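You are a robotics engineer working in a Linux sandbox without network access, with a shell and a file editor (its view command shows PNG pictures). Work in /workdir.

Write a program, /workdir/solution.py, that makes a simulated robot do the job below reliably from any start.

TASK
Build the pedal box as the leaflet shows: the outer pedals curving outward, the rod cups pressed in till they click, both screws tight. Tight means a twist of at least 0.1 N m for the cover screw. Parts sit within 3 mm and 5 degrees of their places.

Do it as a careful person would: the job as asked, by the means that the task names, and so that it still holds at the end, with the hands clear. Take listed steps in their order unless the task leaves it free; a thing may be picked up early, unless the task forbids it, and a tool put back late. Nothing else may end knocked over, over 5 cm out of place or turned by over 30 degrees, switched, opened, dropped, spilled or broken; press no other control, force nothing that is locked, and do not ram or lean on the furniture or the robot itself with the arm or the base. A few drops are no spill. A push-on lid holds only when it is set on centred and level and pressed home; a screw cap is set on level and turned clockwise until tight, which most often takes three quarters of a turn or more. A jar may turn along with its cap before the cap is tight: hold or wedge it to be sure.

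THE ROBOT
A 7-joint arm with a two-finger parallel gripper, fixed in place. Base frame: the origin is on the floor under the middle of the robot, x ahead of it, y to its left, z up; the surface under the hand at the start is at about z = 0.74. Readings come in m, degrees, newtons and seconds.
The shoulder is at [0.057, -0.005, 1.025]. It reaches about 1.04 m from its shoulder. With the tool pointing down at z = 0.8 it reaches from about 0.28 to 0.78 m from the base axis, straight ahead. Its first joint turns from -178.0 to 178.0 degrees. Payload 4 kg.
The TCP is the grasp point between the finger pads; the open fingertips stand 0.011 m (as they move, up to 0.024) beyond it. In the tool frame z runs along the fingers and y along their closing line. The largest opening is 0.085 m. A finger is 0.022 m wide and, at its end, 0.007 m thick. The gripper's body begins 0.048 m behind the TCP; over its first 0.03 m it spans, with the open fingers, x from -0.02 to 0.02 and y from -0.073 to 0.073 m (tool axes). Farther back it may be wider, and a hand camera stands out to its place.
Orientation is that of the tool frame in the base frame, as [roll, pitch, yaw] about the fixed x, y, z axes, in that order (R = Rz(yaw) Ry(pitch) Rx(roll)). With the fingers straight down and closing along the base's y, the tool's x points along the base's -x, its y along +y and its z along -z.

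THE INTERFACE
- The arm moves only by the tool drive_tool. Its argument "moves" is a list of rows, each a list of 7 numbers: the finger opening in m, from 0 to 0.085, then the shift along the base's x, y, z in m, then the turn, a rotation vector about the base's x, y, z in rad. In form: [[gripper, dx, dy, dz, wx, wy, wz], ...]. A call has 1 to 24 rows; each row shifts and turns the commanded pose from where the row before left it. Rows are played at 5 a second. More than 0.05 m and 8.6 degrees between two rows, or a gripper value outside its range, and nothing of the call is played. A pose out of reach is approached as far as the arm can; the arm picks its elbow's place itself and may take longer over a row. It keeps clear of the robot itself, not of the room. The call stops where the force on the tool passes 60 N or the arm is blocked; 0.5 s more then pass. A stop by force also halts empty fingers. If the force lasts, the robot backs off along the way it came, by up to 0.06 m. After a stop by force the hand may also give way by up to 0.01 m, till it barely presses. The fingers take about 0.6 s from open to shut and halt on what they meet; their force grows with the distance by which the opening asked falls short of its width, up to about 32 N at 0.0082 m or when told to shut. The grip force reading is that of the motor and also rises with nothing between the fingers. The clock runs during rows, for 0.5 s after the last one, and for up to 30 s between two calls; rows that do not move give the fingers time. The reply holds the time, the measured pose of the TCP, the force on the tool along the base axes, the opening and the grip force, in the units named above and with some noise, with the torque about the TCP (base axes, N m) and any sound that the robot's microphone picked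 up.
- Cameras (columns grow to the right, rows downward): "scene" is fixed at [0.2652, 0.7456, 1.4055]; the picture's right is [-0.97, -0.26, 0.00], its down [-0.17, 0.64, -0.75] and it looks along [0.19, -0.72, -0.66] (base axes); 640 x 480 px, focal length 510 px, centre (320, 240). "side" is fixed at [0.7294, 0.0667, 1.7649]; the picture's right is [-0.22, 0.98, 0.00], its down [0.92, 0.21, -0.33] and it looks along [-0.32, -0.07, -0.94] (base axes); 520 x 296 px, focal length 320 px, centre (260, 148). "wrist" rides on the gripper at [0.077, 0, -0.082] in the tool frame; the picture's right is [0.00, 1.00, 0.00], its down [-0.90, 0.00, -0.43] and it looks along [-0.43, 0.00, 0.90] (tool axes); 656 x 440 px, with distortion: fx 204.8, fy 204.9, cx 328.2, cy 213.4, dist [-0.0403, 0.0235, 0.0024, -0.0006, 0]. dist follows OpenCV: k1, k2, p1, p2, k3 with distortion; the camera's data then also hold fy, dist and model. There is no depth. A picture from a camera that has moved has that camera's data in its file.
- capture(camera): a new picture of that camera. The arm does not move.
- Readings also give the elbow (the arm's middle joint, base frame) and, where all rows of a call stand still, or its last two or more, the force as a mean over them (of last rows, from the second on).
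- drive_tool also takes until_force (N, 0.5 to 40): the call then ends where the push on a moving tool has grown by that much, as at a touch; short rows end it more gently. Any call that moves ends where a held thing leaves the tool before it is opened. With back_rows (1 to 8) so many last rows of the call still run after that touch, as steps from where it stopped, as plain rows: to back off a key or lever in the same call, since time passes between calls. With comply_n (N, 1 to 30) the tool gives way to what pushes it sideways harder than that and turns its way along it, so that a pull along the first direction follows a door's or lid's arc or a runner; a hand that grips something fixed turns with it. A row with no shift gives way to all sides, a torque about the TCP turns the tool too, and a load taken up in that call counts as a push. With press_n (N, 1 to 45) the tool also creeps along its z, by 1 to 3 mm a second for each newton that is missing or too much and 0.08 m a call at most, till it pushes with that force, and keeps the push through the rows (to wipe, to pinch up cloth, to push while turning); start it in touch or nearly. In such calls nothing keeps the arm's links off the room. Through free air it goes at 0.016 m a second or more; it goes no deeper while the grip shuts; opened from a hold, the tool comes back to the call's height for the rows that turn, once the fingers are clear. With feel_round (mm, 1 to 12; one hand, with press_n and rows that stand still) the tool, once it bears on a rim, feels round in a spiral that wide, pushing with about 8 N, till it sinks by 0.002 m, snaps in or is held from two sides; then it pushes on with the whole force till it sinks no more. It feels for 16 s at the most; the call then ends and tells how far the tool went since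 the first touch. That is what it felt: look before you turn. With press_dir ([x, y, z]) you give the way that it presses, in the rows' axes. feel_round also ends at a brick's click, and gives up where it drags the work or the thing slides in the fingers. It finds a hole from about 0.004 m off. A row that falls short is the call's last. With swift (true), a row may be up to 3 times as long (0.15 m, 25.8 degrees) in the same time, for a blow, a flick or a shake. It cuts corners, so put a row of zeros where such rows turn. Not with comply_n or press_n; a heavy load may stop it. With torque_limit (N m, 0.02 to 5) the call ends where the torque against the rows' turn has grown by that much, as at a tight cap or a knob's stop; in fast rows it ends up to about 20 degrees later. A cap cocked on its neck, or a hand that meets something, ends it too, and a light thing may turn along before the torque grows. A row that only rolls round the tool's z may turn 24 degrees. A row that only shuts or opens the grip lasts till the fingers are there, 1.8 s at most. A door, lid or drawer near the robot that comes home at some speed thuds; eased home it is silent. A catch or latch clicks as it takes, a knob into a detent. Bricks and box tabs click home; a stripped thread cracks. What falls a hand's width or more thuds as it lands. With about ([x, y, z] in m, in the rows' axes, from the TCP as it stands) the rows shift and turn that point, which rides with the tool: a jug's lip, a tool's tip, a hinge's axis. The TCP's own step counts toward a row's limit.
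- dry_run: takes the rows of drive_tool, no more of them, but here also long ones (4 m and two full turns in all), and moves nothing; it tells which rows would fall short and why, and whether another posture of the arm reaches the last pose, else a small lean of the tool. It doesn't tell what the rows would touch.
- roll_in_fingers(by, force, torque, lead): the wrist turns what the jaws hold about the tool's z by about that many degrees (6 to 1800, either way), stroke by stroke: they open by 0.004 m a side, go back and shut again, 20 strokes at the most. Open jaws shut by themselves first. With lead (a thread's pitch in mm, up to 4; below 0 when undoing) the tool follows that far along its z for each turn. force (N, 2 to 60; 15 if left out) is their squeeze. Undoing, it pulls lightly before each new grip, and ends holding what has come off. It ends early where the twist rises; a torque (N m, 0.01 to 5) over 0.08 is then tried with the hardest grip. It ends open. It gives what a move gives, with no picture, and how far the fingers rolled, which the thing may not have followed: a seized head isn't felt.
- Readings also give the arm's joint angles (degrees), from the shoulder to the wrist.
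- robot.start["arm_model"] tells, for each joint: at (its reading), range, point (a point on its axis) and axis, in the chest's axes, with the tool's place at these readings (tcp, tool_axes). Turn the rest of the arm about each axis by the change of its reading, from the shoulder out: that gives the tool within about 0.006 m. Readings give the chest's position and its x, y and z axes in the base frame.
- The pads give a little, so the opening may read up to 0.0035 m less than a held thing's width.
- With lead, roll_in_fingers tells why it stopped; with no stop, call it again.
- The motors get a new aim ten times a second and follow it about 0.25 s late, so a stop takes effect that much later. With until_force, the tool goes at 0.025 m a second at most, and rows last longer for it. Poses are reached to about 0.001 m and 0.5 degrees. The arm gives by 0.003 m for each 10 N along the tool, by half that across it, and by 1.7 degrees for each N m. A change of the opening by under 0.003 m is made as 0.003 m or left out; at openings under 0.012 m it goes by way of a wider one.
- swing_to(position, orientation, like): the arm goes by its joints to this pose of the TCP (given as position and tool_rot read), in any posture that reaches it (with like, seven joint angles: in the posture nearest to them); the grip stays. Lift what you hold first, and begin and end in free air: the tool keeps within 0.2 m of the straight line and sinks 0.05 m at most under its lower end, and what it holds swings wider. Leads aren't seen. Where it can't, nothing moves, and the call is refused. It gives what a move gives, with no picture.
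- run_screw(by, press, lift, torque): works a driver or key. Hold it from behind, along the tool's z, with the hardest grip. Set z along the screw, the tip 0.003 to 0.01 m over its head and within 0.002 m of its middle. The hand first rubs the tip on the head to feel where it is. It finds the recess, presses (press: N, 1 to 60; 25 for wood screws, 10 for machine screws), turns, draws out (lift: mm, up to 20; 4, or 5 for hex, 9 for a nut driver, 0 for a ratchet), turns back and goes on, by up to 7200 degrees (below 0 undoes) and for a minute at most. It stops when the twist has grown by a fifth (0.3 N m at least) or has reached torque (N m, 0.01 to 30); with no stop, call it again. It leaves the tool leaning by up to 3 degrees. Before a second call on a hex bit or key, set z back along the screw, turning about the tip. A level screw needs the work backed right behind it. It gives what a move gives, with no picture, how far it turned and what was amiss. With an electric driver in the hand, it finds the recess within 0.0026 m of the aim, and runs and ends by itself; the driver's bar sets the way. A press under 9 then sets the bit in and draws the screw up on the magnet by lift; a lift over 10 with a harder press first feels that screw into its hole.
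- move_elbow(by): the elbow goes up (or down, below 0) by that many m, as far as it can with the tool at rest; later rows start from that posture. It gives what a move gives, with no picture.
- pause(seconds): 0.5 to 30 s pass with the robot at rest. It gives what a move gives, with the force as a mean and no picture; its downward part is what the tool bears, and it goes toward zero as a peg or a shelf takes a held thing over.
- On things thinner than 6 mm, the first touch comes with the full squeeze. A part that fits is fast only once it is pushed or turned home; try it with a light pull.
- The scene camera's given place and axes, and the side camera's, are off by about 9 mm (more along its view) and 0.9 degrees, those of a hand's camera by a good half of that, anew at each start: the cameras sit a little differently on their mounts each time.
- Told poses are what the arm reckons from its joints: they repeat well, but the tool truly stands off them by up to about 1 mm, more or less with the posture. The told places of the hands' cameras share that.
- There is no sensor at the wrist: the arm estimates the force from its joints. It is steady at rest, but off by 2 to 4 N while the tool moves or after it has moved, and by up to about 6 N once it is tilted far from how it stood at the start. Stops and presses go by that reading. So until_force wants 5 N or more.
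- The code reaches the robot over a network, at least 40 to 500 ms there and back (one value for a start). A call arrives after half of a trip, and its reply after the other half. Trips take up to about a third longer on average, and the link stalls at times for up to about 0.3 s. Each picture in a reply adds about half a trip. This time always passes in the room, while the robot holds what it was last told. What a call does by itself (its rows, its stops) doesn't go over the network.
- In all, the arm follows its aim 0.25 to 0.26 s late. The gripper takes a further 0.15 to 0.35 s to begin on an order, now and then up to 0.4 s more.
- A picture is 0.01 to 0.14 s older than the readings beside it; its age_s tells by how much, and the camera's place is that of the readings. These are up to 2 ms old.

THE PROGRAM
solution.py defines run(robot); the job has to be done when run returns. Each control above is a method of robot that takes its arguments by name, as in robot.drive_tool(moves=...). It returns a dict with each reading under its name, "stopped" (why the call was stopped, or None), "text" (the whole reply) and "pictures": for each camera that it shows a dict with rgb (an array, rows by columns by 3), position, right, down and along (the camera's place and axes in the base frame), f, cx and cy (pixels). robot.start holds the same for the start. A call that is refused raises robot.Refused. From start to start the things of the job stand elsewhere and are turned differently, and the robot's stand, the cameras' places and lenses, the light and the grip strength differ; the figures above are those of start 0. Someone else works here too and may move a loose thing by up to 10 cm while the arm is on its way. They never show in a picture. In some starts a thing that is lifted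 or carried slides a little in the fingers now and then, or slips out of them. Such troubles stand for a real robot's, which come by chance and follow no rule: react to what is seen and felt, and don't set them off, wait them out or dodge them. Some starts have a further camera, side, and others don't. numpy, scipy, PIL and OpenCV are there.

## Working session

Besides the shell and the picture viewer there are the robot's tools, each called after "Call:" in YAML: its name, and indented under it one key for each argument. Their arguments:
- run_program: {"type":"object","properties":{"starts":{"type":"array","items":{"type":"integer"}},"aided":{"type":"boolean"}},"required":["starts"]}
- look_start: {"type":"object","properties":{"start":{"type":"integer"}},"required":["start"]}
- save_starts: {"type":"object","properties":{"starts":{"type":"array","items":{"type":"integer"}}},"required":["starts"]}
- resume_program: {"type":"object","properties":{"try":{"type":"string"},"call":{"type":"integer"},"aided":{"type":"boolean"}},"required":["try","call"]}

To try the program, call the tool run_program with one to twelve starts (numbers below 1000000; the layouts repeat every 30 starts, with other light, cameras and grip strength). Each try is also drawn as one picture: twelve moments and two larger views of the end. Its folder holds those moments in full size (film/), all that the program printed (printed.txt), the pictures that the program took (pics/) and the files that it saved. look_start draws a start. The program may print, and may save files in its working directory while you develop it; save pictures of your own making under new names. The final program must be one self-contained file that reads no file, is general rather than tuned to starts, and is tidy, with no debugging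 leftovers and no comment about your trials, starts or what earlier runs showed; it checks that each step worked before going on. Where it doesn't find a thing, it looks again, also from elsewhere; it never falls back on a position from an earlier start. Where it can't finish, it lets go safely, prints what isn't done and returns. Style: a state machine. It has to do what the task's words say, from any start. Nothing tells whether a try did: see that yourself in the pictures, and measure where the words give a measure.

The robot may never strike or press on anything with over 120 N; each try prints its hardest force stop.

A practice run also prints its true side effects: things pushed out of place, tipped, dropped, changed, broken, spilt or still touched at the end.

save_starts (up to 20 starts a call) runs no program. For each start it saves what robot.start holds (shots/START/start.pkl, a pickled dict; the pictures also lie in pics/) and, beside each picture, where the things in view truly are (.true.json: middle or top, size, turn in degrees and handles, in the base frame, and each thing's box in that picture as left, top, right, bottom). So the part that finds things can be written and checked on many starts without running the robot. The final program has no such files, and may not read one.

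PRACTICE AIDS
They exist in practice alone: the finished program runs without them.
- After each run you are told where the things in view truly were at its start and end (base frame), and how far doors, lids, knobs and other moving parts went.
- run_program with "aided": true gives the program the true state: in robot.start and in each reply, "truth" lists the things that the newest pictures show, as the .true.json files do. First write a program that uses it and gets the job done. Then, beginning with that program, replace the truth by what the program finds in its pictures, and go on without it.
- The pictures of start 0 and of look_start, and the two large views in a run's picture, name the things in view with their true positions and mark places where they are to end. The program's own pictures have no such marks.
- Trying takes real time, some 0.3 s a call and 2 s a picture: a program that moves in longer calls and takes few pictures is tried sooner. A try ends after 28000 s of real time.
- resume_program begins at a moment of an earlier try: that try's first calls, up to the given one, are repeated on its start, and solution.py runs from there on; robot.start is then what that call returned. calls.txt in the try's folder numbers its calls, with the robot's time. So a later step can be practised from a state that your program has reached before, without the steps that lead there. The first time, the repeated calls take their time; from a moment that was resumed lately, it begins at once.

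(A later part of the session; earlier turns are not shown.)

View /workdir/tmp/w1.png

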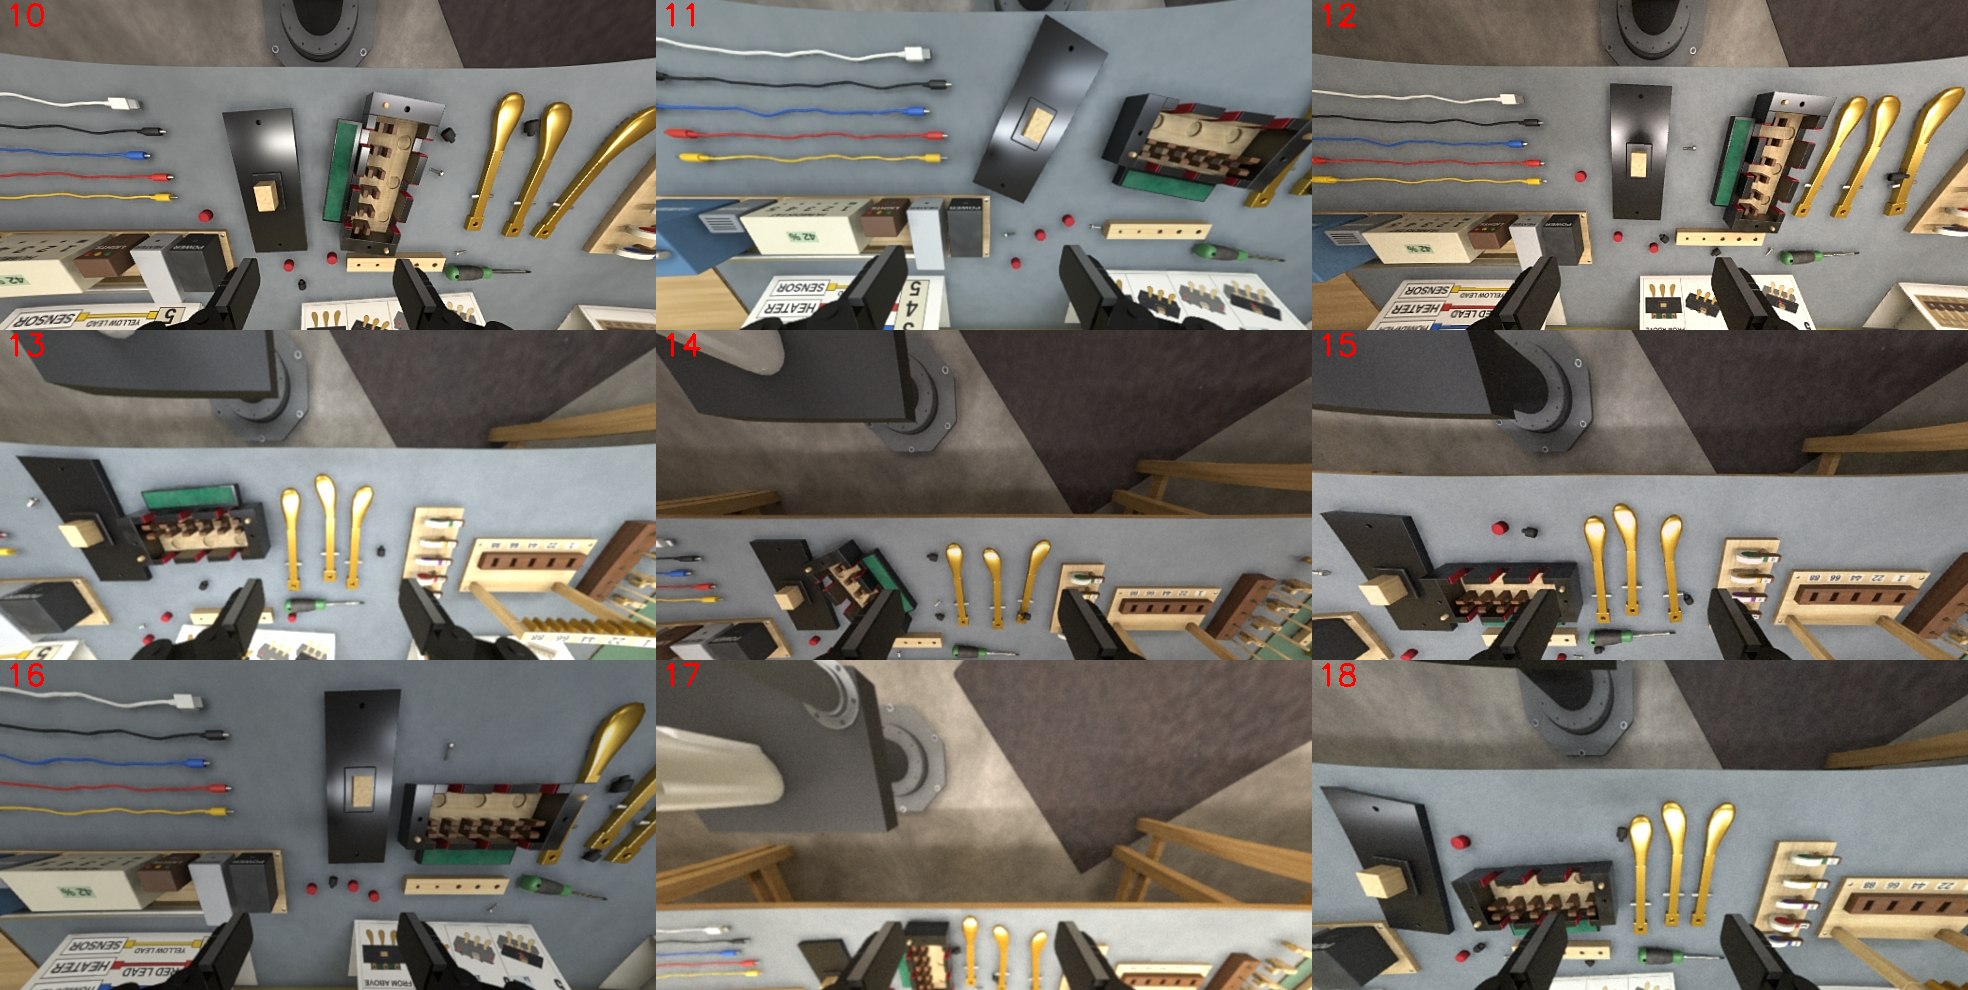

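```bash
cd /workdir; cat > tmp/maps.py <<'E'
import pickle,cv2,numpy as np,json,glob,sys
def things(s):
    th={}
    for f in glob.glob(f'shots/{s}/pics/*.true.json'):
        for t in json.load(open(f))['things']:
            th[(t['name'],tuple(t['centre']))]=t
    return list(th.values())
if __name__=='__main__':
  ims=[]
  names=set()
  for s in range(30):
    S=520
    im=np.full((int(.62*S),int(1.1*S),3),200,np.uint8)
    P=lambda x,y:(int((y+0.45)*S),int((x-0.25)*S))
    th=things(s)
    cnt={}
    for t in sorted(th,key=lambda t:-t['size'][0]*t['size'][1]):
        names.add(t['name']);cnt[t['name']]=cnt.get(t['name'],0)+1
        c=t['centre'];a=np.radians(t['yaw']);sx,sy=t['size'][:2]
        col={'pedal box':(30,30,30),'pedal box cover':(90,90,90),'felt buffer':(0,0,255),'rod cup':(255,0,0),'cover screw':(255,0,255),'parts block':(120,180,220),'cross screwdriver':(0,150,0)}.get(t['name'],(0,180,255) if 'pedal' in t['name'] else (255,255,255))
        R=np.array([[np.cos(a),-np.sin(a)],[np.sin(a),np.cos(a)]])
        pts=np.array([P(*(c[:2]+R@[u*sx/2,v*sy/2])) for u,v in((1,1),(1,-1),(-1,-1),(-1,1))])
        cv2.fillPoly(im,[pts],col)
        if t['name']=='pedal box':
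            cv2.line(im,P(*c[:2]),P(*(c[:2]+R@[0,.07])),(0,255,0),3)
        if t['name']=='rod cup' and t['tilt']!=90: cv2.putText(im,str(t['tilt']),P(*c[:2]),0,.5,(255,0,0),1)
    cv2.putText(im,str(s),(5,25),0,1,(0,0,255),2)
    ims.append(im)
    d=pickle.load(open(f'shots/{s}/start.pkl','rb'))
    b=[t for t in th if t['name']=='pedal box']
    print(s,'box',b[0]['centre'] if b else None,b[0]['yaw'] if b else None,'cups',[(t['tilt'],t['centre'][2]) for t in th if t['name']=='rod cup'],'felt',[(t['tilt'],t['centre'][2]) for t in th if t['name']=='felt buffer'],'scr',[(t['tilt'],t['centre'][2]) for t in th if t['name']=='cover screw'],list(d['pictures'])[2:],d['position'], [ (t['centre'],t['yaw']) for t in th if 'driver' in t['name']])
  print(names)
  cv2.imwrite('tmp/m0.png',np.vstack([np.hstack(ims[i*3:i*3+3]) for i in range(5)]))
  cv2.imwrite('tmp/m1.png',np.vstack([np.hstack(ims[i*3:i*3+3]) for i in range(5,10)]))
E
python3 tmp/maps.py
```

```text
0 box [0.407, -0.022, 0.772] 10.0 cups [(90, 0.749), (90, 0.749), (90, 0.749)] felt [(0, 0.749), (0, 0.749), (0, 0.749)] scr [(82, 0.744), (82, 0.744)] ['side'] [0.4479, 0.1037, 1.0892] [([0.618, 0.26, 0.755], 85.0)]
1 box [0.465, 0.126, 0.772] -88.0 cups [(90, 0.749), (90, 0.749), (90, 0.763)] felt [(0, 0.749), (0, 0.749), (0, 0.749)] scr [(82, 0.744), (82, 0.744)] ['side'] [0.526, -0.07, 1.0074] []
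2 box [0.583, 0.066, 0.772] -91.0 cups [(90, 0.749), (90, 0.749), (180, 0.752)] felt [(0, 0.749), (0, 0.749), (0, 0.749)] scr [(82, 0.744), (82, 0.744)] ['side'] [0.4596, 0.0218, 1.0653] []
3 box [0.549, 0.07, 0.772] -91.0 cups [(90, 0.749), (90, 0.749), (90, 0.749)] felt [(0, 0.749), (0, 0.749), (0, 0.749)] scr [(82, 0.744), (82, 0.744)] ['side'] [0.4497, 0.0976, 1.1025] []
4 box [0.542, 0.16, 0.772] -89.0 cups [(180, 0.752), (90, 0.749), (90, 0.749)] felt [(0, 0.749), (0, 0.749), (0, 0.749)] scr [(82, 0.744), (82, 0.744)] ['side'] [0.4972, -0.2203, 1.0363] []
5 box [0.593, 0.108, 0.772] -94.0 cups [(90, 0.749), (90, 0.749), (90, 0.749)] felt [(0, 0.749), (0, 0.749), (0, 0.749)] scr [(82, 0.744), (82, 0.744)] ['side'] [0.4321, -0.1589, 1.0513] []
6 box [0.594, 0.144, 0.772] -94.0 cups [(90, 0.763), (90, 0.749), (90, 0.749)] felt [(0, 0.749), (0, 0.749), (0, 0.749)] scr [(82, 0.744), (82, 0.744)] ['side'] [0.5388, -0.072, 1.0181] []
7 box [0.535, 0.18, 0.772] -90.0 cups [(90, 0.749), (90, 0.749), (90, 0.749)] felt [(0, 0.749), (0, 0.749), (0, 0.749)] scr [(82, 0.744), (82, 0.744)] ['side'] [0.3003, 0.3618, 1.0942] []
8 box [0.535, 0.03, 0.772] -90.0 cups [(90, 0.749), (92, 0.763), (90, 0.763)] felt [(0, 0.749), (0, 0.749), (0, 0.749)] scr [(82, 0.744), (82, 0.744)] ['side'] [0.4423, 0.3154, 1.0431] []
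9 box [0.523, 0.081, 0.772] 24.0 cups [(90, 0.749), (90, 0.763), (90, 0.749)] felt [(0, 0.749), (0, 0.749), (0, 0.749)] scr [] ['side'] [0.3224, 0.3279, 1.0655] []
10 box [0.471, 0.106, 0.772] 172.0 cups [(90, 0.749), (90, 0.749), (90, 0.749)] felt [(0, 0.749), (0, 0.749), (0, 0.749)] scr [(82, 0.744), (82, 0.744)] ['side'] [0.4594, 0.0325, 1.0206] []
11 box [0.502, 0.166, 0.772] -100.0 cups [(75, 0.761), (91, 0.763), (90, 0.749)] felt [(0, 0.749), (0, 0.749), (0, 0.749)] scr [(82, 0.744), (82, 0.744)] ['side'] [0.5106, -0.1859, 1.05] []
12 box [0.475, 0.187, 0.772] 176.0 cups [(90, 0.749), (119, 0.753), (90, 0.749)] felt [(0, 0.749), (0, 0.749), (0, 0.749)] scr [(82, 0.744), (81, 0.744)] ['side'] [0.457, -0.0522, 1.0966] []
13 box [0.391, 0.05, 0.772] 94.0 cups [(90, 0.749), (90, 0.749), (90, 0.749)] felt [(0, 0.749), (0, 0.749), (0, 0.749)] scr [(82, 0.744), (82, 0.744)] ['side'] [0.3286, 0.3118, 1.0623] []
14 box [0.529, 0.081, 0.772] 23.0 cups [(90, 0.763), (90, 0.749), (90, 0.749)] felt [(0, 0.749), (0, 0.749), (0, 0.749)] scr [(82, 0.744), (82, 0.744)] ['side'] [0.2894, 0.3534, 1.0865] []
15 box [0.485, 0.18, 0.772] -90.0 cups [(90, 0.749), (90, 0.749), (90, 0.749)] felt [(0, 0.749), (0, 0.749), (0, 0.749)] scr [(82, 0.744), (82, 0.744)] ['side'] [0.2864, 0.427, 1.0097] []
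16 box [0.485, 0.13, 0.772] -90.0 cups [(90, 0.749), (90, 0.749), (90, 0.749)] felt [(0, 0.749), (0, 0.749), (0, 0.749)] scr [(82, 0.744), (82, 0.744)] ['side'] [0.481, -0.1343, 1.0423] []
17 box [0.514, 0.255, 0.772] 180.0 cups [(41, 0.751), (121, 0.753), (90, 0.749)] felt [(0, 0.749), (0, 0.749), (0, 0.749)] scr [(82, 0.744), (82, 0.744)] ['side'] [0.1392, 0.4079, 1.0709] []
18 box [0.529, 0.076, 0.772] -86.0 cups [(90, 0.749), (90, 0.749), (90, 0.749)] felt [(0, 0.749), (0, 0.749), (0, 0.749)] scr [(82, 0.744), (82, 0.744)] ['side'] [0.3843, 0.2521, 1.0104] []
19 box [0.535, 0.13, 0.772] -90.0 cups [(90, 0.749), (90, 0.749), (90, 0.749)] felt [(0, 0.749), (0, 0.749), (0, 0.749)] scr [(82, 0.744), (82, 0.744)] ['side'] [0.4607, -0.2873, 1.0289] []
20 box [0.461, 0.263, 0.772] -179.0 cups [(89, 0.764), (90, 0.749), (90, 0.749)] felt [(0, 0.749), (0, 0.749), (0, 0.749)] scr [(82, 0.744)] ['side'] [0.2453, 0.3497, 1.0913] []
21 box [0.535, 0.13, 0.772] -90.0 cups [(90, 0.749), (90, 0.749), (90, 0.749)] felt [(0, 0.749), (0, 0.749), (0, 0.749)] scr [(82, 0.744), (82, 0.744)] ['side'] [0.5195, -0.0122, 1.0336] []
22 box [0.635, 0.08, 0.772] -90.0 cups [(90, 0.749), (84, 0.75), (90, 0.749)] felt [(0, 0.749), (0, 0.749), (0, 0.749)] scr [(82, 0.744), (82, 0.744)] ['side'] [0.4508, 0.0889, 1.0509] []
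23 box [0.536, 0.175, 0.772] -91.0 cups [(90, 0.749), (90, 0.749), (117, 0.753)] felt [(0, 0.749), (0, 0.749), (0, 0.749)] scr [(82, 0.744), (82, 0.744)] ['side'] [0.3351, 0.2887, 1.0018] []
24 box [0.585, 0.024, 0.772] -90.0 cups [(90, 0.749), (90, 0.749), (90, 0.749)] felt [(0, 0.749), (0, 0.749), (0, 0.749)] scr [(81, 0.744), (82, 0.744)] ['side'] [0.4273, 0.1696, 1.0713] [([0.722, 0.288, 0.755], 87.0)]
25 box [0.424, 0.006, 0.772] 3.0 cups [(116, 0.753), (90, 0.749), (90, 0.749)] felt [(0, 0.749), (0, 0.749), (0, 0.749)] scr [(82, 0.744), (82, 0.744)] ['side'] [0.5034, -0.2051, 0.9994] []
26 box [0.588, 0.129, 0.772] 89.0 cups [(90, 0.749), (90, 0.749), (90, 0.749)] felt [(0, 0.749), (0, 0.749), (0, 0.749)] scr [(82, 0.744), (82, 0.744)] ['side'] [0.3886, 0.3002, 1.0005] []
27 box [0.46, 0.221, 0.772] -39.0 cups [(90, 0.763), (90, 0.749), (90, 0.749)] felt [(0, 0.749), (0, 0.749), (0, 0.749)] scr [(81, 0.744), (82, 0.744)] ['side'] [0.3276, 0.3236, 1.0762] []
28 box [0.611, 0.141, 0.772] -90.0 cups [(89, 0.763), (90, 0.749), (90, 0.749)] felt [(0, 0.749), (0, 0.749), (0, 0.749)] scr [(82, 0.744), (82, 0.744)] ['side'] [0.405, 0.1652, 1.0168] []
29 box [0.469, 0.066, 0.772] 98.0 cups [(90, 0.749), (90, 0.763), (90, 0.749)] felt [(0, 0.749), (0, 0.749), (0, 0.749)] scr [(82, 0.744), (82, 0.744)] ['side'] [0.4524, 0.1219, 1.0186] [([0.649, 0.324, 0.755], 93.0)]
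{'felt buffer', 'sostenuto pedal', 'red plug', 'rod cup', 'black plug', 'hammer head', 'pedal box cover', 'soft pedal', 'leaflet', 'cross screwdriver', 'cover screw', 'yellow plug', 'pedal box', 'blue plug', 'white plug', 'sustain pedal', 'parts block'}
```

View /workdir/tmp/m0.png

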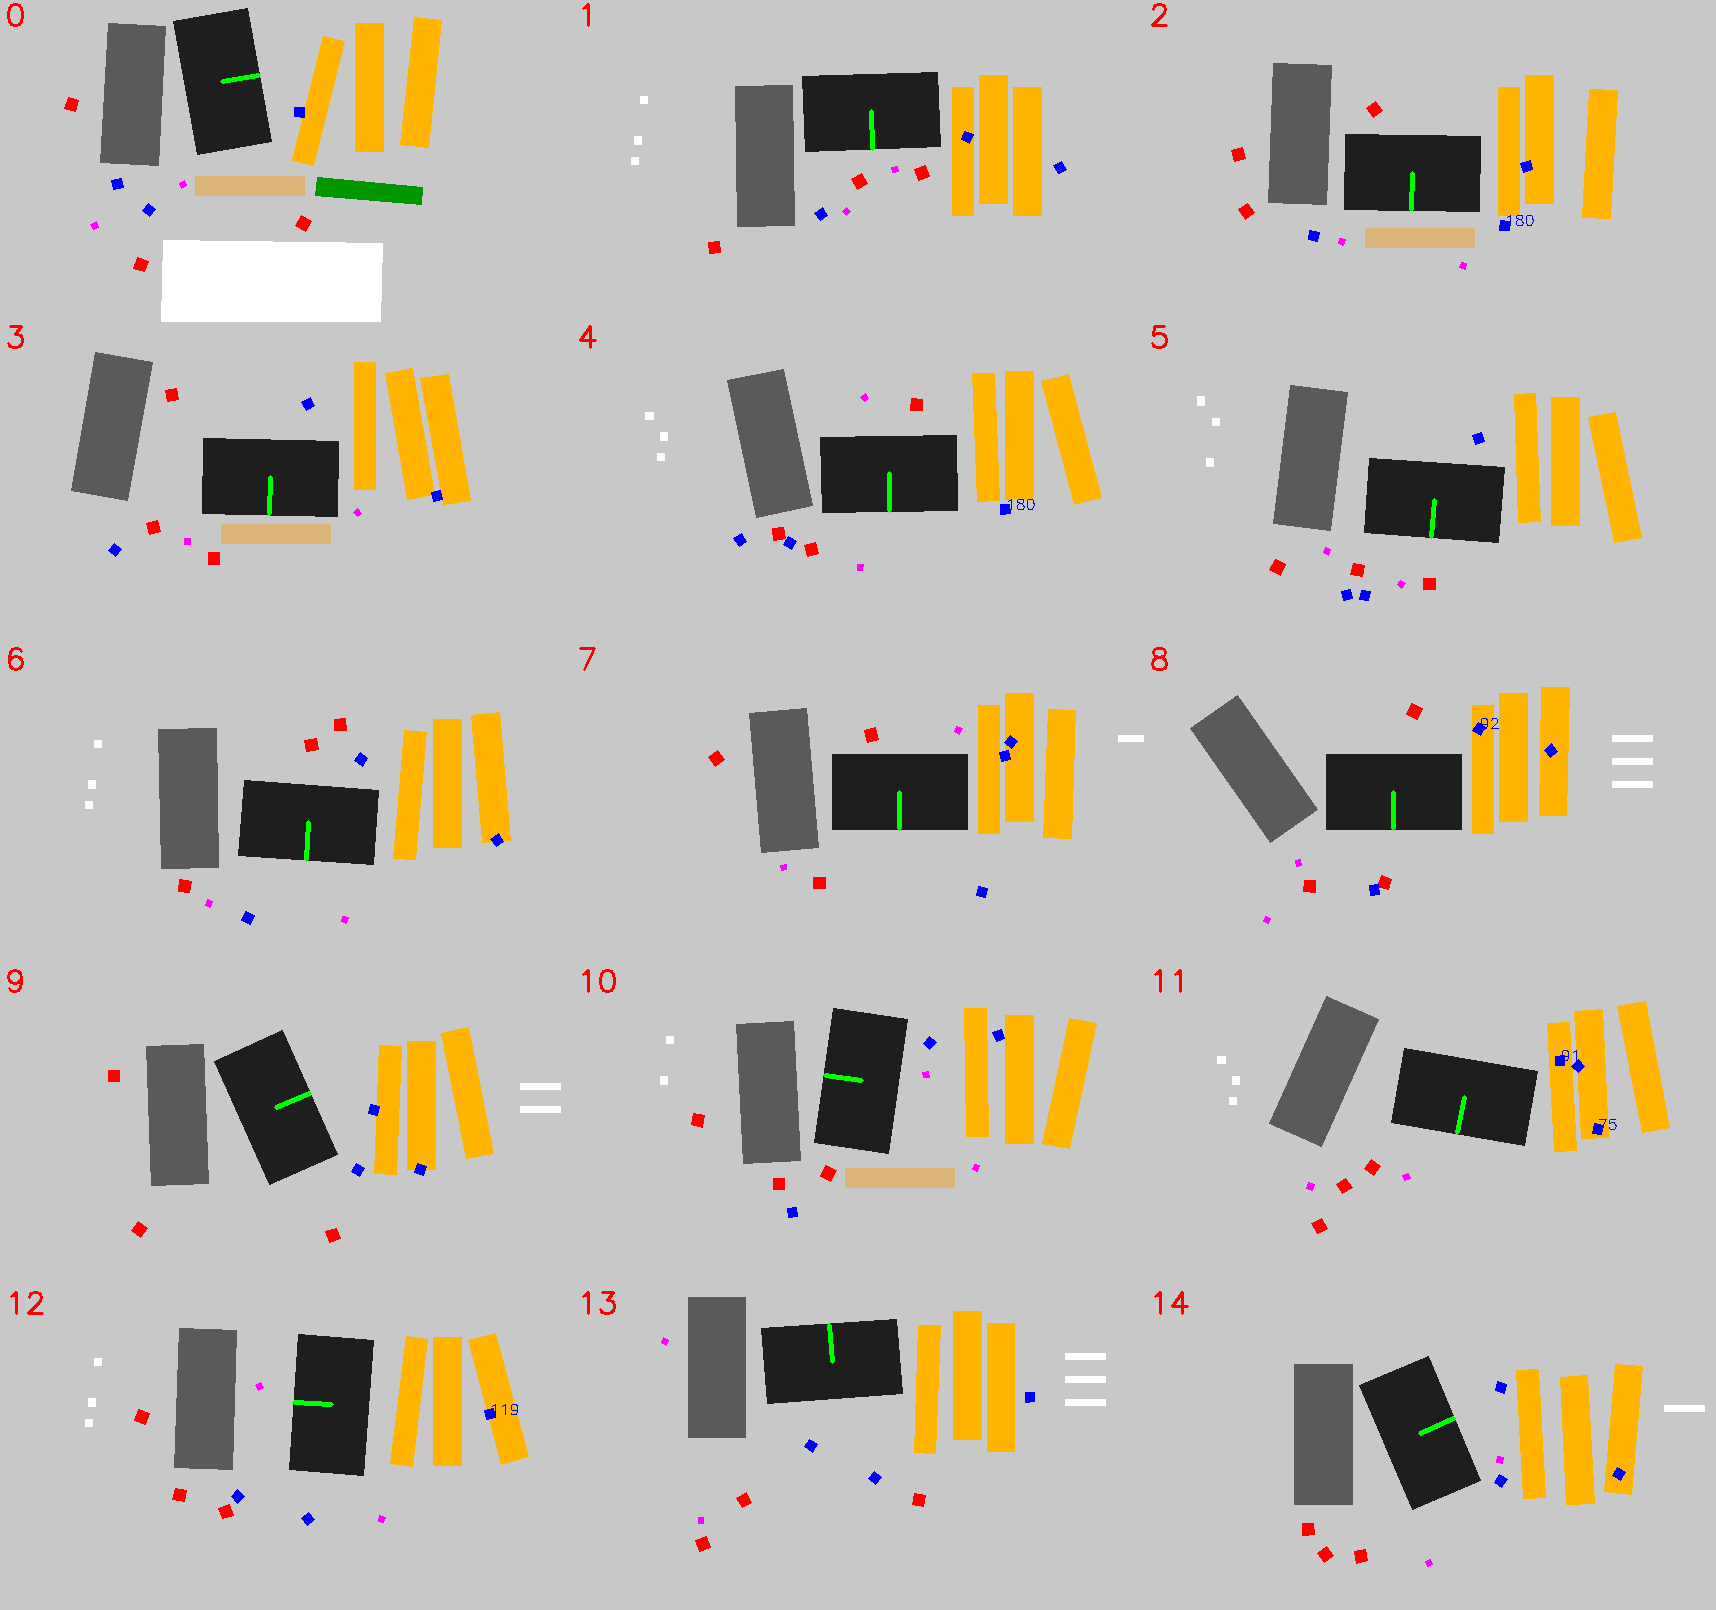

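View /workdir/tmp/m1.png

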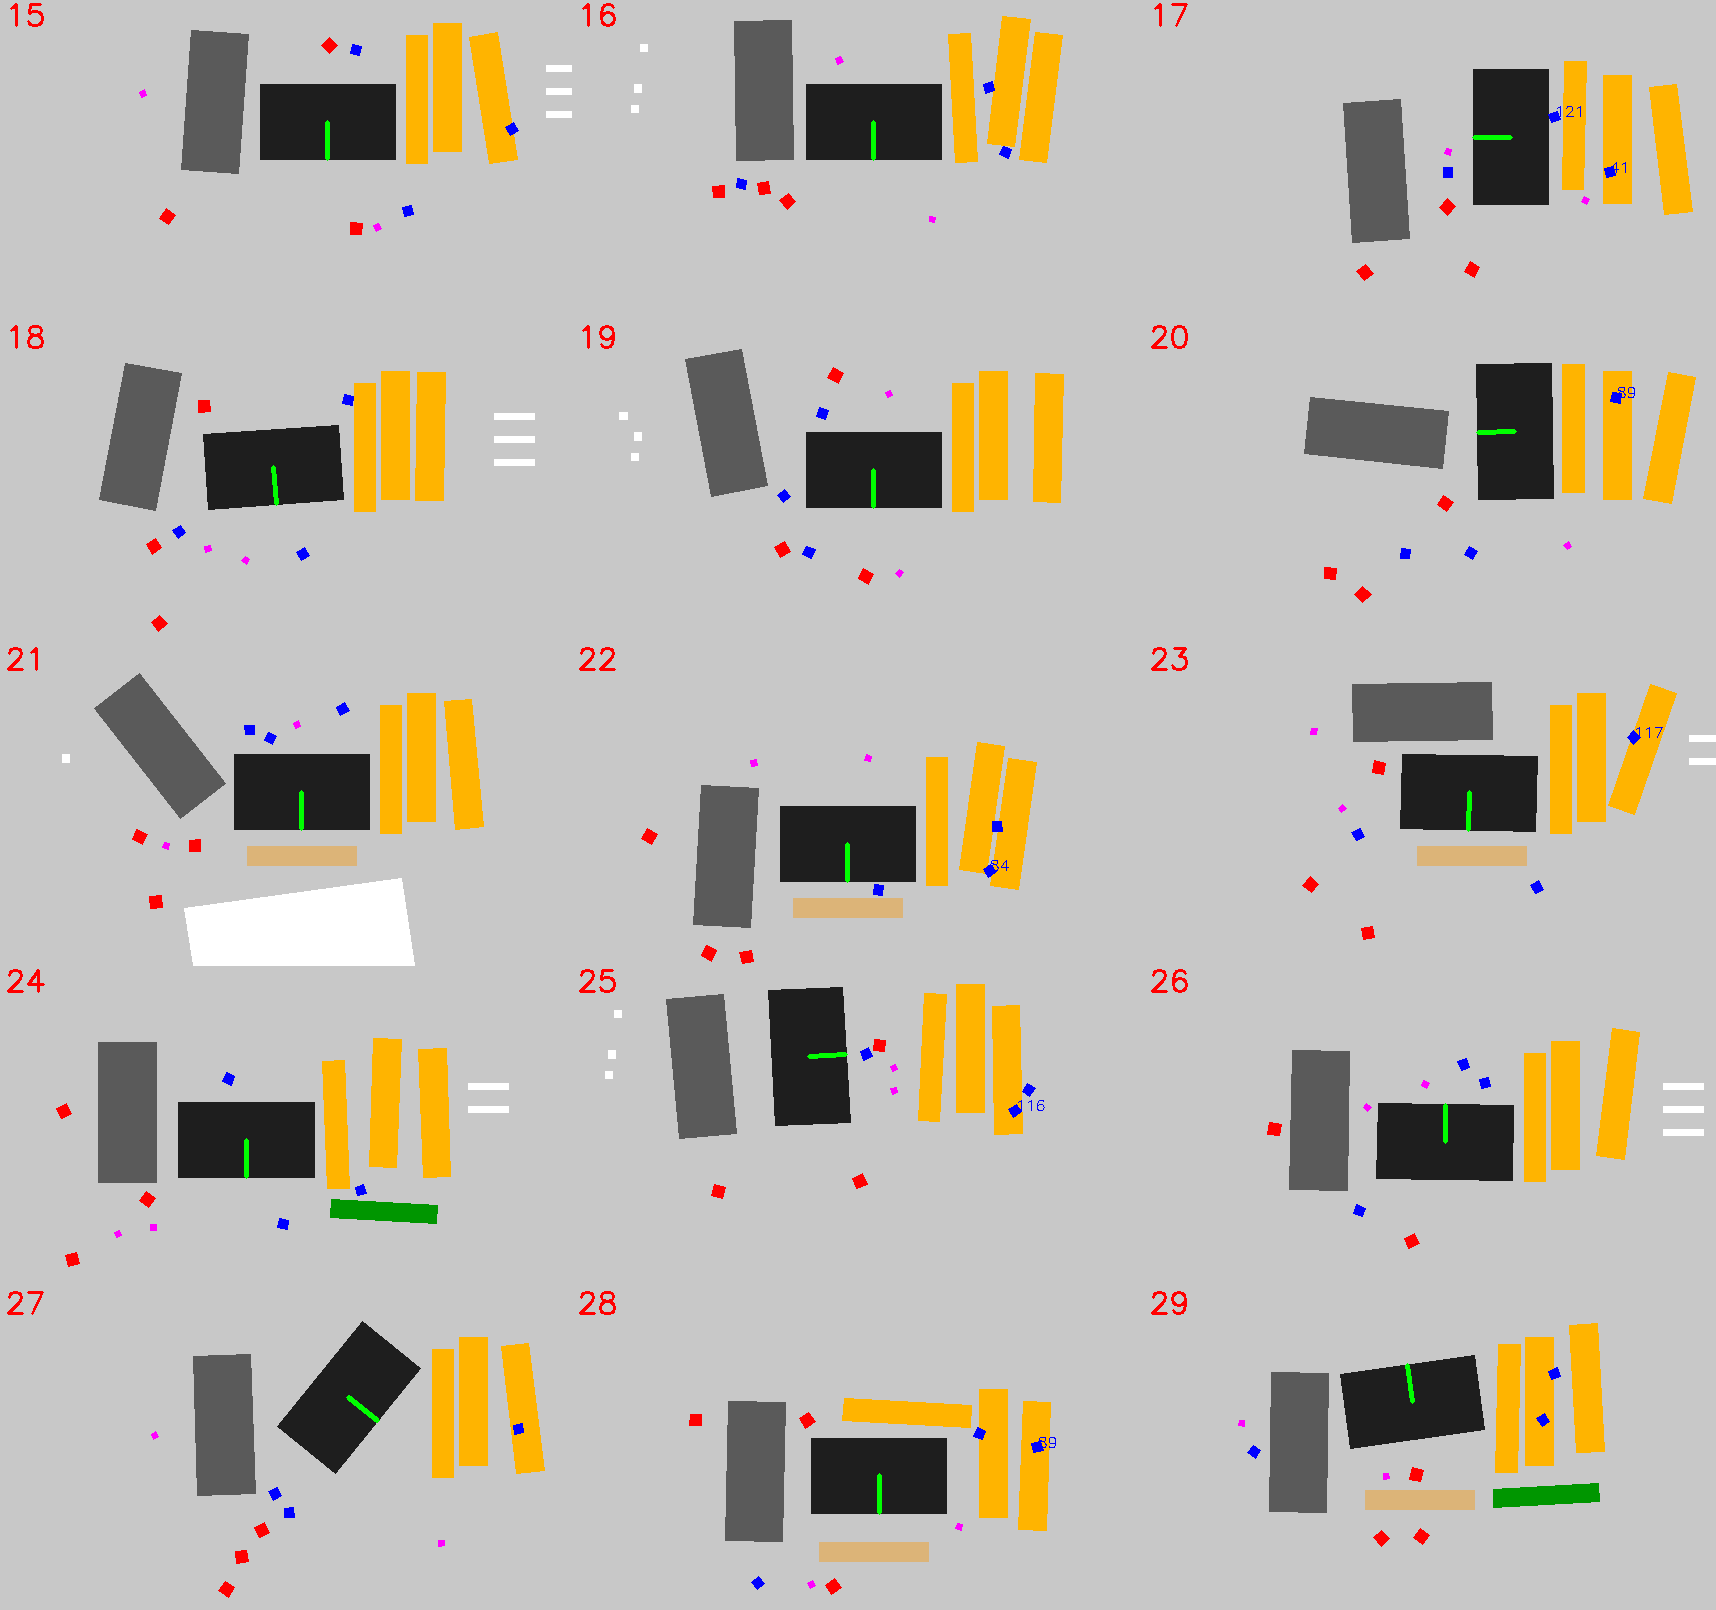

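```bash
cd /workdir; mkdir -p dev; cat > dev/base.py <<'E'
import numpy as np, cv2, math, time, pickle
from scipy.spatial.transform import Rotation as Rot
def Rof(r): return Rot.from_euler('xyz', r['tool_rot'], degrees=True).as_matrix()
def down(yaw=0., tilt=0.):
    "yaw: heading of -tool x; tilt: fingers lean forward (about tool y)"
    return Rot.from_euler('z',yaw,degrees=True).as_matrix()@Rot.from_euler('y',-tilt,degrees=True).as_matrix()@np.diag([-1.,1,-1])
class Arm:
    def __init__(s, robot):
        s.r=robot; s.last=robot.start; s.p=np.array(s.last['position']); s.R=Rof(s.last); s.g=0.085; s.n=0
    def go(s,p=None,R=None,g=None,step=0.04,ang=7.5,hold=0,**kw):
        p=s.p if p is None else np.array(p,float); R=s.R if R is None else R
        if g is not None: s.g=g
        rv=Rot.from_matrix(R@s.R.T).as_rotvec(); d=p-s.p
        n=max(1,int(np.ceil(max(np.linalg.norm(d)/step,np.degrees(np.linalg.norm(rv))/ang))))
        rows=[[s.g,*(d/n),*(rv/n)]]*n+[[s.g,0,0,0,0,0,0]]*hold
        for i in range(0,len(rows),24):
            s.last=s.r.drive_tool(moves=[list(map(float,x)) for x in rows[i:i+24]],**kw)
            if s.last['stopped']: print('STOP',s.last['stopped']); break
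        s.p=p; s.R=R
        if s.last['stopped']: s.p=np.array(s.last['position']); s.R=Rof(s.last)
        return s.last
    def snap(s,name,cam='wrist'):
        r=s.r.capture(camera=cam)
        pickle.dump(r,open(f'{name}.pkl','wb'))
        return r
E
cat > dev/e1.py <<'E'
def run(robot):
    a=Arm(robot)
    t=time.time()
    r=a.go([0.45,0.1,1.08]); print(r['text'], r.keys(), r['pictures'].keys(), time.time()-t)
    views=[('leaf1',[0.68,0.17,0.95],down(0,20)),('leaf2',[0.68,-0.03,0.95],down(0,20)),('leaf3',[0.68,0.07,0.90],down(0,15)),
      ('up',[0.45,0.0,1.0],down(0,-25)),
      ('box1',[0.40,-0.02,0.86],down(10,-25)),('box2',[0.43,-0.02,0.83],down(10,0)),('box3',[0.41,-0.02,0.83],down(100,0)),('box4',[0.41,-0.02,0.83],down(-80,0)),
      ('cov',[0.43,-0.19,0.85],down(-80,-25)),('cov2',[0.45,-0.19,0.83],down(0,0)),
      ('cup',[0.62,-0.224,0.78],down(0,0)),('scr',[0.70,-0.268,0.77],down(0,0)),('up2',[0.62,-0.1,0.85],down(0,0)),('blk',[0.62,0.03,0.80],down(0,0)),('drv',[0.62,0.26,0.80],down(0,0)),
      ('ped',[0.45,0.26,0.85],down(0,-25)),('ped2',[0.52,0.26,0.78],down(0,0))]
    for n,p,R in views:
        t=time.time()
        r=a.go(p,R,hold=1); t1=time.time(); c=a.snap(n)
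        print(n,r['time'],r['position'],r['tool_rot'],r['joint angles'],t1-t,time.time()-t1)
    print(c['text'])
E
cat dev/base.py dev/e1.py > solution.py
```

```text
(no output)
```

Call:
run_program:
  starts: [0]
  aided: true

```text
start 0: the program ran to its end; ended at 45 s after 36 calls; force stops 0; side effects: none; picture: runs/003_start0/film.png
truly, at the start (base frame, m): pedal box middle [0.407, -0.022, 0.772], turned 10.0 degrees; felt buffer middle [0.68, 0.134, 0.749], turned 57.0 degrees; soft pedal middle [0.409, 0.36, 0.748], turned -96.0 degrees; felt buffer middle [0.451, -0.312, 0.749], turned 162.0 degrees; sostenuto pedal middle [0.444, 0.162, 0.747], turned -104.0 degrees; felt buffer middle [0.759, -0.179, 0.749], turned -19.0 degrees; sustain pedal middle [0.419, 0.261, 0.748], turned -90.0 degrees; pedal box cover middle [0.431, -0.194, 0.768], turned -3.0 degrees; rod cup middle [0.654, -0.164, 0.749], turned 139.0 degrees; rod cup middle [0.466, 0.126, 0.749], turned 89.0 degrees; rod cup middle [0.604, -0.224, 0.749], turned 102.0 degrees; cover screw middle [0.684, -0.268, 0.744], turned 22.0 degrees; cover screw middle [0.605, -0.098, 0.744], turned -63.0 degrees; parts block middle [0.608, 0.03, 0.751], turned -90.0 degrees; cross screwdriver middle [0.618, 0.26, 0.755], turned 85.0 degrees; leaflet middle [0.812, 0.073, 0.873], turned -91.0 degrees
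truly, at the end (base frame, m): pedal box middle [0.407, -0.022, 0.772], turned 10.0 degrees; felt buffer middle [0.68, 0.134, 0.749], turned 57.0 degrees; soft pedal middle [0.409, 0.36, 0.748], turned -96.0 degrees; felt buffer middle [0.451, -0.312, 0.749], turned 162.0 degrees; sostenuto pedal middle [0.444, 0.162, 0.747], turned -104.0 degrees; felt buffer middle [0.759, -0.179, 0.749], turned -19.0 degrees; sustain pedal middle [0.419, 0.261, 0.748], turned -90.0 degrees; pedal box cover middle [0.431, -0.194, 0.768], turned -3.0 degrees; rod cup middle [0.654, -0.164, 0.749], turned 139.0 degrees; rod cup middle [0.466, 0.126, 0.749], turned 89.0 degrees; rod cup middle [0.604, -0.224, 0.749], turned 102.0 degrees; cross screwdriver middle [0.618, 0.26, 0.755], turned 85.0 degrees; hammer head middle [0.514, 0.489, 0.778], turned 180.0 degrees; hammer head middle [0.558, 0.489, 0.778], turned -180.0 degrees; hammer head middle [0.47, 0.489, 0.778], turned -180.0 degrees; peg board middle [0.47, 0.49, 0.761], turned -90.0 degrees
a turn about the tool's z of", 'chest position', 'chest axes', 'truth', 'pictures']) dict_keys([]) 0.23840880393981934
leaf1 3.5 [0.6803, 0.1701, 0.9499] [-179.8, 20.1, -179.9] [-6.5, 46.0, -49.9, 74.7, 50.6, 60.9, 130.7] 0.4014003276824951 0.5929269790649414
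leaf2 5.5 [0.6798, -0.0306, 0.9495] [-179.8, 20.1, -179.9] [-32.7, 45.0, -55.7, 81.0, 48.1, 55.8, 149.9] 0.31167125701904297 0.6163454055786133
leaf3 7.3 [0.6806, 0.0702, 0.8997] [179.9, 15.1, -180.0] [-18.2, 49.8, -50.8, 77.7, 49.0, 58.4, 140.4] 0.2778775691986084 0.47033238410949707
up 9.8 [0.4497, -0.0003, 1.0006] [179.9, -24.9, -179.9] [-29.2, 43.9, -58.0, 75.4, 25.2, 102.2, 152.6] 0.39217472076416016 0.6272661685943604
box1 11.7 [0.4002, -0.02, 0.8599] [179.9, -25.0, -170.0] [-32.4, 50.2, -55.9, 97.9, 35.2, 81.0, 153.8] 0.2713625431060791 0.5613267421722412
box2 13.5 [0.4297, -0.0205, 0.8297] [179.9, 0.0, -169.9] [-42.7, 42.7, -59.2, 116.9, 49.3, 50.0, 145.1] 0.26960301399230957 0.546454906463623
box3 16.8 [0.415, -0.0199, 0.8295] [180.0, 0.2, -106.1] [-42.0, 95.7, -118.5, 119.7, 80.4, 117.3, 175.4] 0.5318694114685059 0.687713623046875
box4 23.2 [0.4149, -0.0201, 0.8303] [179.9, 0.2, 74.0] [-50.6, 65.5, -88.4, 119.5, 69.2, 77.1, 7.9] 1.0547518730163574 0.5899529457092285
cov 25.4 [0.4347, -0.1901, 0.8501] [-168.4, -22.3, 71.7] [-74.8, 81.3, -95.3, 89.5, 56.4, 92.6, 56.8] 0.3226165771484375 0.6211082935333252
cov2 28.9 [0.4552, -0.1902, 0.8296] [179.9, 0.1, 154.3] [-66.6, 81.7, -99.9, 104.0, 79.5, 97.4, 115.5] 0.50071120262146 0.6958713531494141
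cup 31.7 [0.626, -0.2235, 0.7804] [180.0, 0.1, 154.2] [-48.5, 86.6, -94.1, 66.6, 88.5, 95.0, 135.9] 0.4026908874511719 0.513777494430542
scr 34.1 [0.7058, -0.268, 0.7698] [180.0, 0.1, 154.2] [-36.1, 87.0, -92.2, 34.0, 90.2, 93.6, 156.3] 0.34692978858947754 0.573028564453125
up2 36.3 [0.6251, -0.1003, 0.849] [180.0, 0.1, 154.2] [-39.9, 80.6, -97.2, 73.0, 83.1, 99.5, 120.0] 0.3362457752227783 0.4785017967224121
blk 38.3 [0.6252, 0.0302, 0.7988] [180.0, 0.1, 154.3] [-28.2, 84.2, -94.1, 77.3, 85.3, 95.2, 104.7] 0.2994112968444824 0.5195775032043457
drv 40.7 [0.6254, 0.26, 0.7997] [-179.9, 0.0, 154.1] [-0.4, 83.7, -92.0, 61.7, 85.4, 94.8, 92.6] 0.36753249168395996 0.5650842189788818
ped 42.8 [0.4551, 0.2603, 0.8499] [-168.5, -22.3, 151.9] [-2.7, 80.2, -90.8, 70.9, 57.3, 102.5, 82.2] 0.299161434173584 0.516413688659668
ped2 44.6 [0.5252, 0.2604, 0.7796] [-179.8, -0.2, 154.1] [-5.1, 79.8, -84.9, 85.4, 79.1, 85.9, 74.7] 0.2950470447540283 0.4790611267089844
taken
```

```bash
cd /workdir; ls runs/003_start0 runs/003_start0/pics | head -70; head -30 runs/003_start0/printed.txt; cat > dev/mont.py <<'E'
import sys,pickle,cv2,numpy as np,os
# mont.py out scale cols files...
out,sc,cols=sys.argv[1],float(sys.argv[2]),int(sys.argv[3])
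ims=[]
for f in sys.argv[4:]:
    crop=None
    if '@' in f: f,c=f.split('@'); crop=list(map(int,c.split(',')))
    if f.endswith('.pkl'):
        d=pickle.load(open(f,'rb')); im=list(d['pictures'].values())[0]['rgb'][:,:,::-1]
    else: im=cv2.imread(f)
    if crop: im=im[crop[1]:crop[3],crop[0]:crop[2]]
    im=cv2.resize(im,None,fx=sc,fy=sc,interpolation=cv2.INTER_CUBIC if sc>1 else cv2.INTER_AREA)
    cv2.putText(im,os.path.basename(f)[:-4],(5,18),0,.6,(0,0,255),2)
    ims.append(im)
h=max(i.shape[0] for i in ims); w=max(i.shape[1] for i in ims)
ims=[cv2.copyMakeBorder(i,0,h-i.shape[0],0,w-i.shape[1],0) for i in ims]
while len(ims)%cols: ims.append(ims[0]*0)
cv2.imwrite(out,np.vstack([np.hstack(ims[i:i+cols]) for i in range(0,len(ims),cols)]))
E
R=runs/003_start0; python3 dev/mont.py tmp/a.png 1.5 2 $R/{leaf1,leaf2,leaf3,up}.pkl;  python3 dev/mont.py tmp/b.png 1.5 2 $R/{box1,box2,box3,box4}.pkl
```

```text
runs/003_start0:
blk.pkl
box1.pkl
box2.pkl
box3.pkl
box4.pkl
calls.txt
cov.pkl
cov2.pkl
cup.pkl
drv.pkl
film
film.png
leaf1.pkl
leaf2.pkl
leaf3.pkl
ped.pkl
ped2.pkl
pics
printed.txt
scr.pkl
solution.py
up.pkl
up2.pkl

runs/003_start0/pics:
000_scene.json
000_scene.png
000_side.json
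000_side.png
000_wrist.json
000_wrist.png
003_wrist.json
003_wrist.png
006_wrist.json
006_wrist.png
008_wrist.json
008_wrist.png
010_wrist.json
010_wrist.png
013_wrist.json
013_wrist.png
015_wrist.json
015_wrist.png
018_wrist.json
018_wrist.png
022_wrist.json
022_wrist.png
024_wrist.json
024_wrist.png
027_wrist.json
027_wrist.png
029_wrist.json
029_wrist.png
032_wrist.json
032_wrist.png
034_wrist.json
034_wrist.png
036_wrist.json
036_wrist.png
039_wrist.json
039_wrist.png
041_wrist.json
041_wrist.png
043_wrist.json
043_wrist.png
time: 1.3
position: [0.4501, 0.0996, 1.0801]
tool_rot: [180.0, 0.0, -180.0]
ft_force: [-0.8, 0.8, 1.1]
torque: [-0.02, -0.06, 0.11]
gripper_width: 0.0853
finger_force: 0.1
joint angles: [-30.6, 25.2, -68.5, 84.3, 23.4, 86.2, 142.5]
elbow: [0.2051, -0.097, 1.4081]
joints allow a turn about the tool's z of: [340.0, -70.0]
chest position: [0.0002, 0.0001, 1.0248]
chest axes: [[1.0, 0.0, 0.0], [0.0, 1.0, 0.0], [0.0, 0.0, 1.0]] dict_keys(['stopped', 'text', 'time', 'position', 'tool_rot', 'ft_force', 'torque', 'gripper_width', 'finger_force', 'joint angles', 'elbow', "joints allow a turn about the tool's z of", 'chest position', 'chest axes', 'truth', 'pictures']) dict_keys([]) 0.23840880393981934
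leaf1 3.5 [0.6803, 0.1701, 0.9499] [-179.8, 20.1, -179.9] [-6.5, 46.0, -49.9, 74.7, 50.6, 60.9, 130.7] 0.4014003276824951 0.5929269790649414
leaf2 5.5 [0.6798, -0.0306, 0.9495] [-179.8, 20.1, -179.9] [-32.7, 45.0, -55.7, 81.0, 48.1, 55.8, 149.9] 0.31167125701904297 0.6163454055786133
leaf3 7.3 [0.6806, 0.0702, 0.8997] [179.9, 15.1, -180.0] [-18.2, 49.8, -50.8, 77.7, 49.0, 58.4, 140.4] 0.2778775691986084 0.47033238410949707
up 9.8 [0.4497, -0.0003, 1.0006] [179.9, -24.9, -179.9] [-29.2, 43.9, -58.0, 75.4, 25.2, 102.2, 152.6] 0.39217472076416016 0.6272661685943604
box1 11.7 [0.4002, -0.02, 0.8599] [179.9, -25.0, -170.0] [-32.4, 50.2, -55.9, 97.9, 35.2, 81.0, 153.8] 0.2713625431060791 0.5613267421722412
box2 13.5 [0.4297, -0.0205, 0.8297] [179.9, 0.0, -169.9] [-42.7, 42.7, -59.2, 116.9, 49.3, 50.0, 145.1] 0.26960301399230957 0.546454906463623
box3 16.8 [0.415, -0.0199, 0.8295] [180.0, 0.2, -106.1] [-42.0, 95.7, -118.5, 119.7, 80.4, 117.3, 175.4] 0.5318694114685059 0.687713623046875
box4 23.2 [0.4149, -0.0201, 0.8303] [179.9, 0.2, 74.0] [-50.6, 65.5, -88.4, 119.5, 69.2, 77.1, 7.9] 1.0547518730163574 0.5899529457092285
cov 25.4 [0.4347, -0.1901, 0.8501] [-168.4, -22.3, 71.7] [-74.8, 81.3, -95.3, 89.5, 56.4, 92.6, 56.8] 0.3226165771484375 0.6211082935333252
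cov2 28.9 [0.4552, -0.1902, 0.8296] [179.9, 0.1, 154.3] [-66.6, 81.7, -99.9, 104.0, 79.5, 97.4, 115.5] 0.50071120262146 0.6958713531494141
cup 31.7 [0.626, -0.2235, 0.7804] [180.0, 0.1, 154.2] [-48.5, 86.6, -94.1, 66.6, 88.5, 95.0, 135.9] 0.4026908874511719 0.513777494430542
scr 34.1 [0.7058, -0.268, 0.7698] [180.0, 0.1, 154.2] [-36.1, 87.0, -92.2, 34.0, 90.2, 93.6, 156.3] 0.34692978858947754 0.573028564453125
up2 36.3 [0.6251, -0.1003, 0.849] [180.0, 0.1, 154.2] [-39.9, 80.6, -97.2, 73.0, 83.1, 99.5, 120.0] 0.3362457752227783 0.4785017967224121
blk 38.3 [0.6252, 0.0302, 0.7988] [180.0, 0.1, 154.3] [-28.2, 84.2, -94.1, 77.3, 85.3, 95.2, 104.7] 0.2994112968444824 0.5195775032043457
drv 40.7 [0.6254, 0.26, 0.7997] [-179.9, 0.0, 154.1] [-0.4, 83.7, -92.0, 61.7, 85.4, 94.8, 92.6] 0.36753249168395996 0.5650842189788818
ped 42.8 [0.4551, 0.2603, 0.8499] [-168.5, -22.3, 151.9] [-2.7, 80.2, -90.8, 70.9, 57.3, 102.5, 82.2] 0.299161434173584 0.516413688659668
ped2 44.6 [0.5252, 0.2604, 0.7796] [-179.8, -0.2, 154.1] [-5.1, 79.8, -84.9, 85.4, 79.1, 85.9, 74.7] 0.2950470447540283 0.4790611267089844
taken
```

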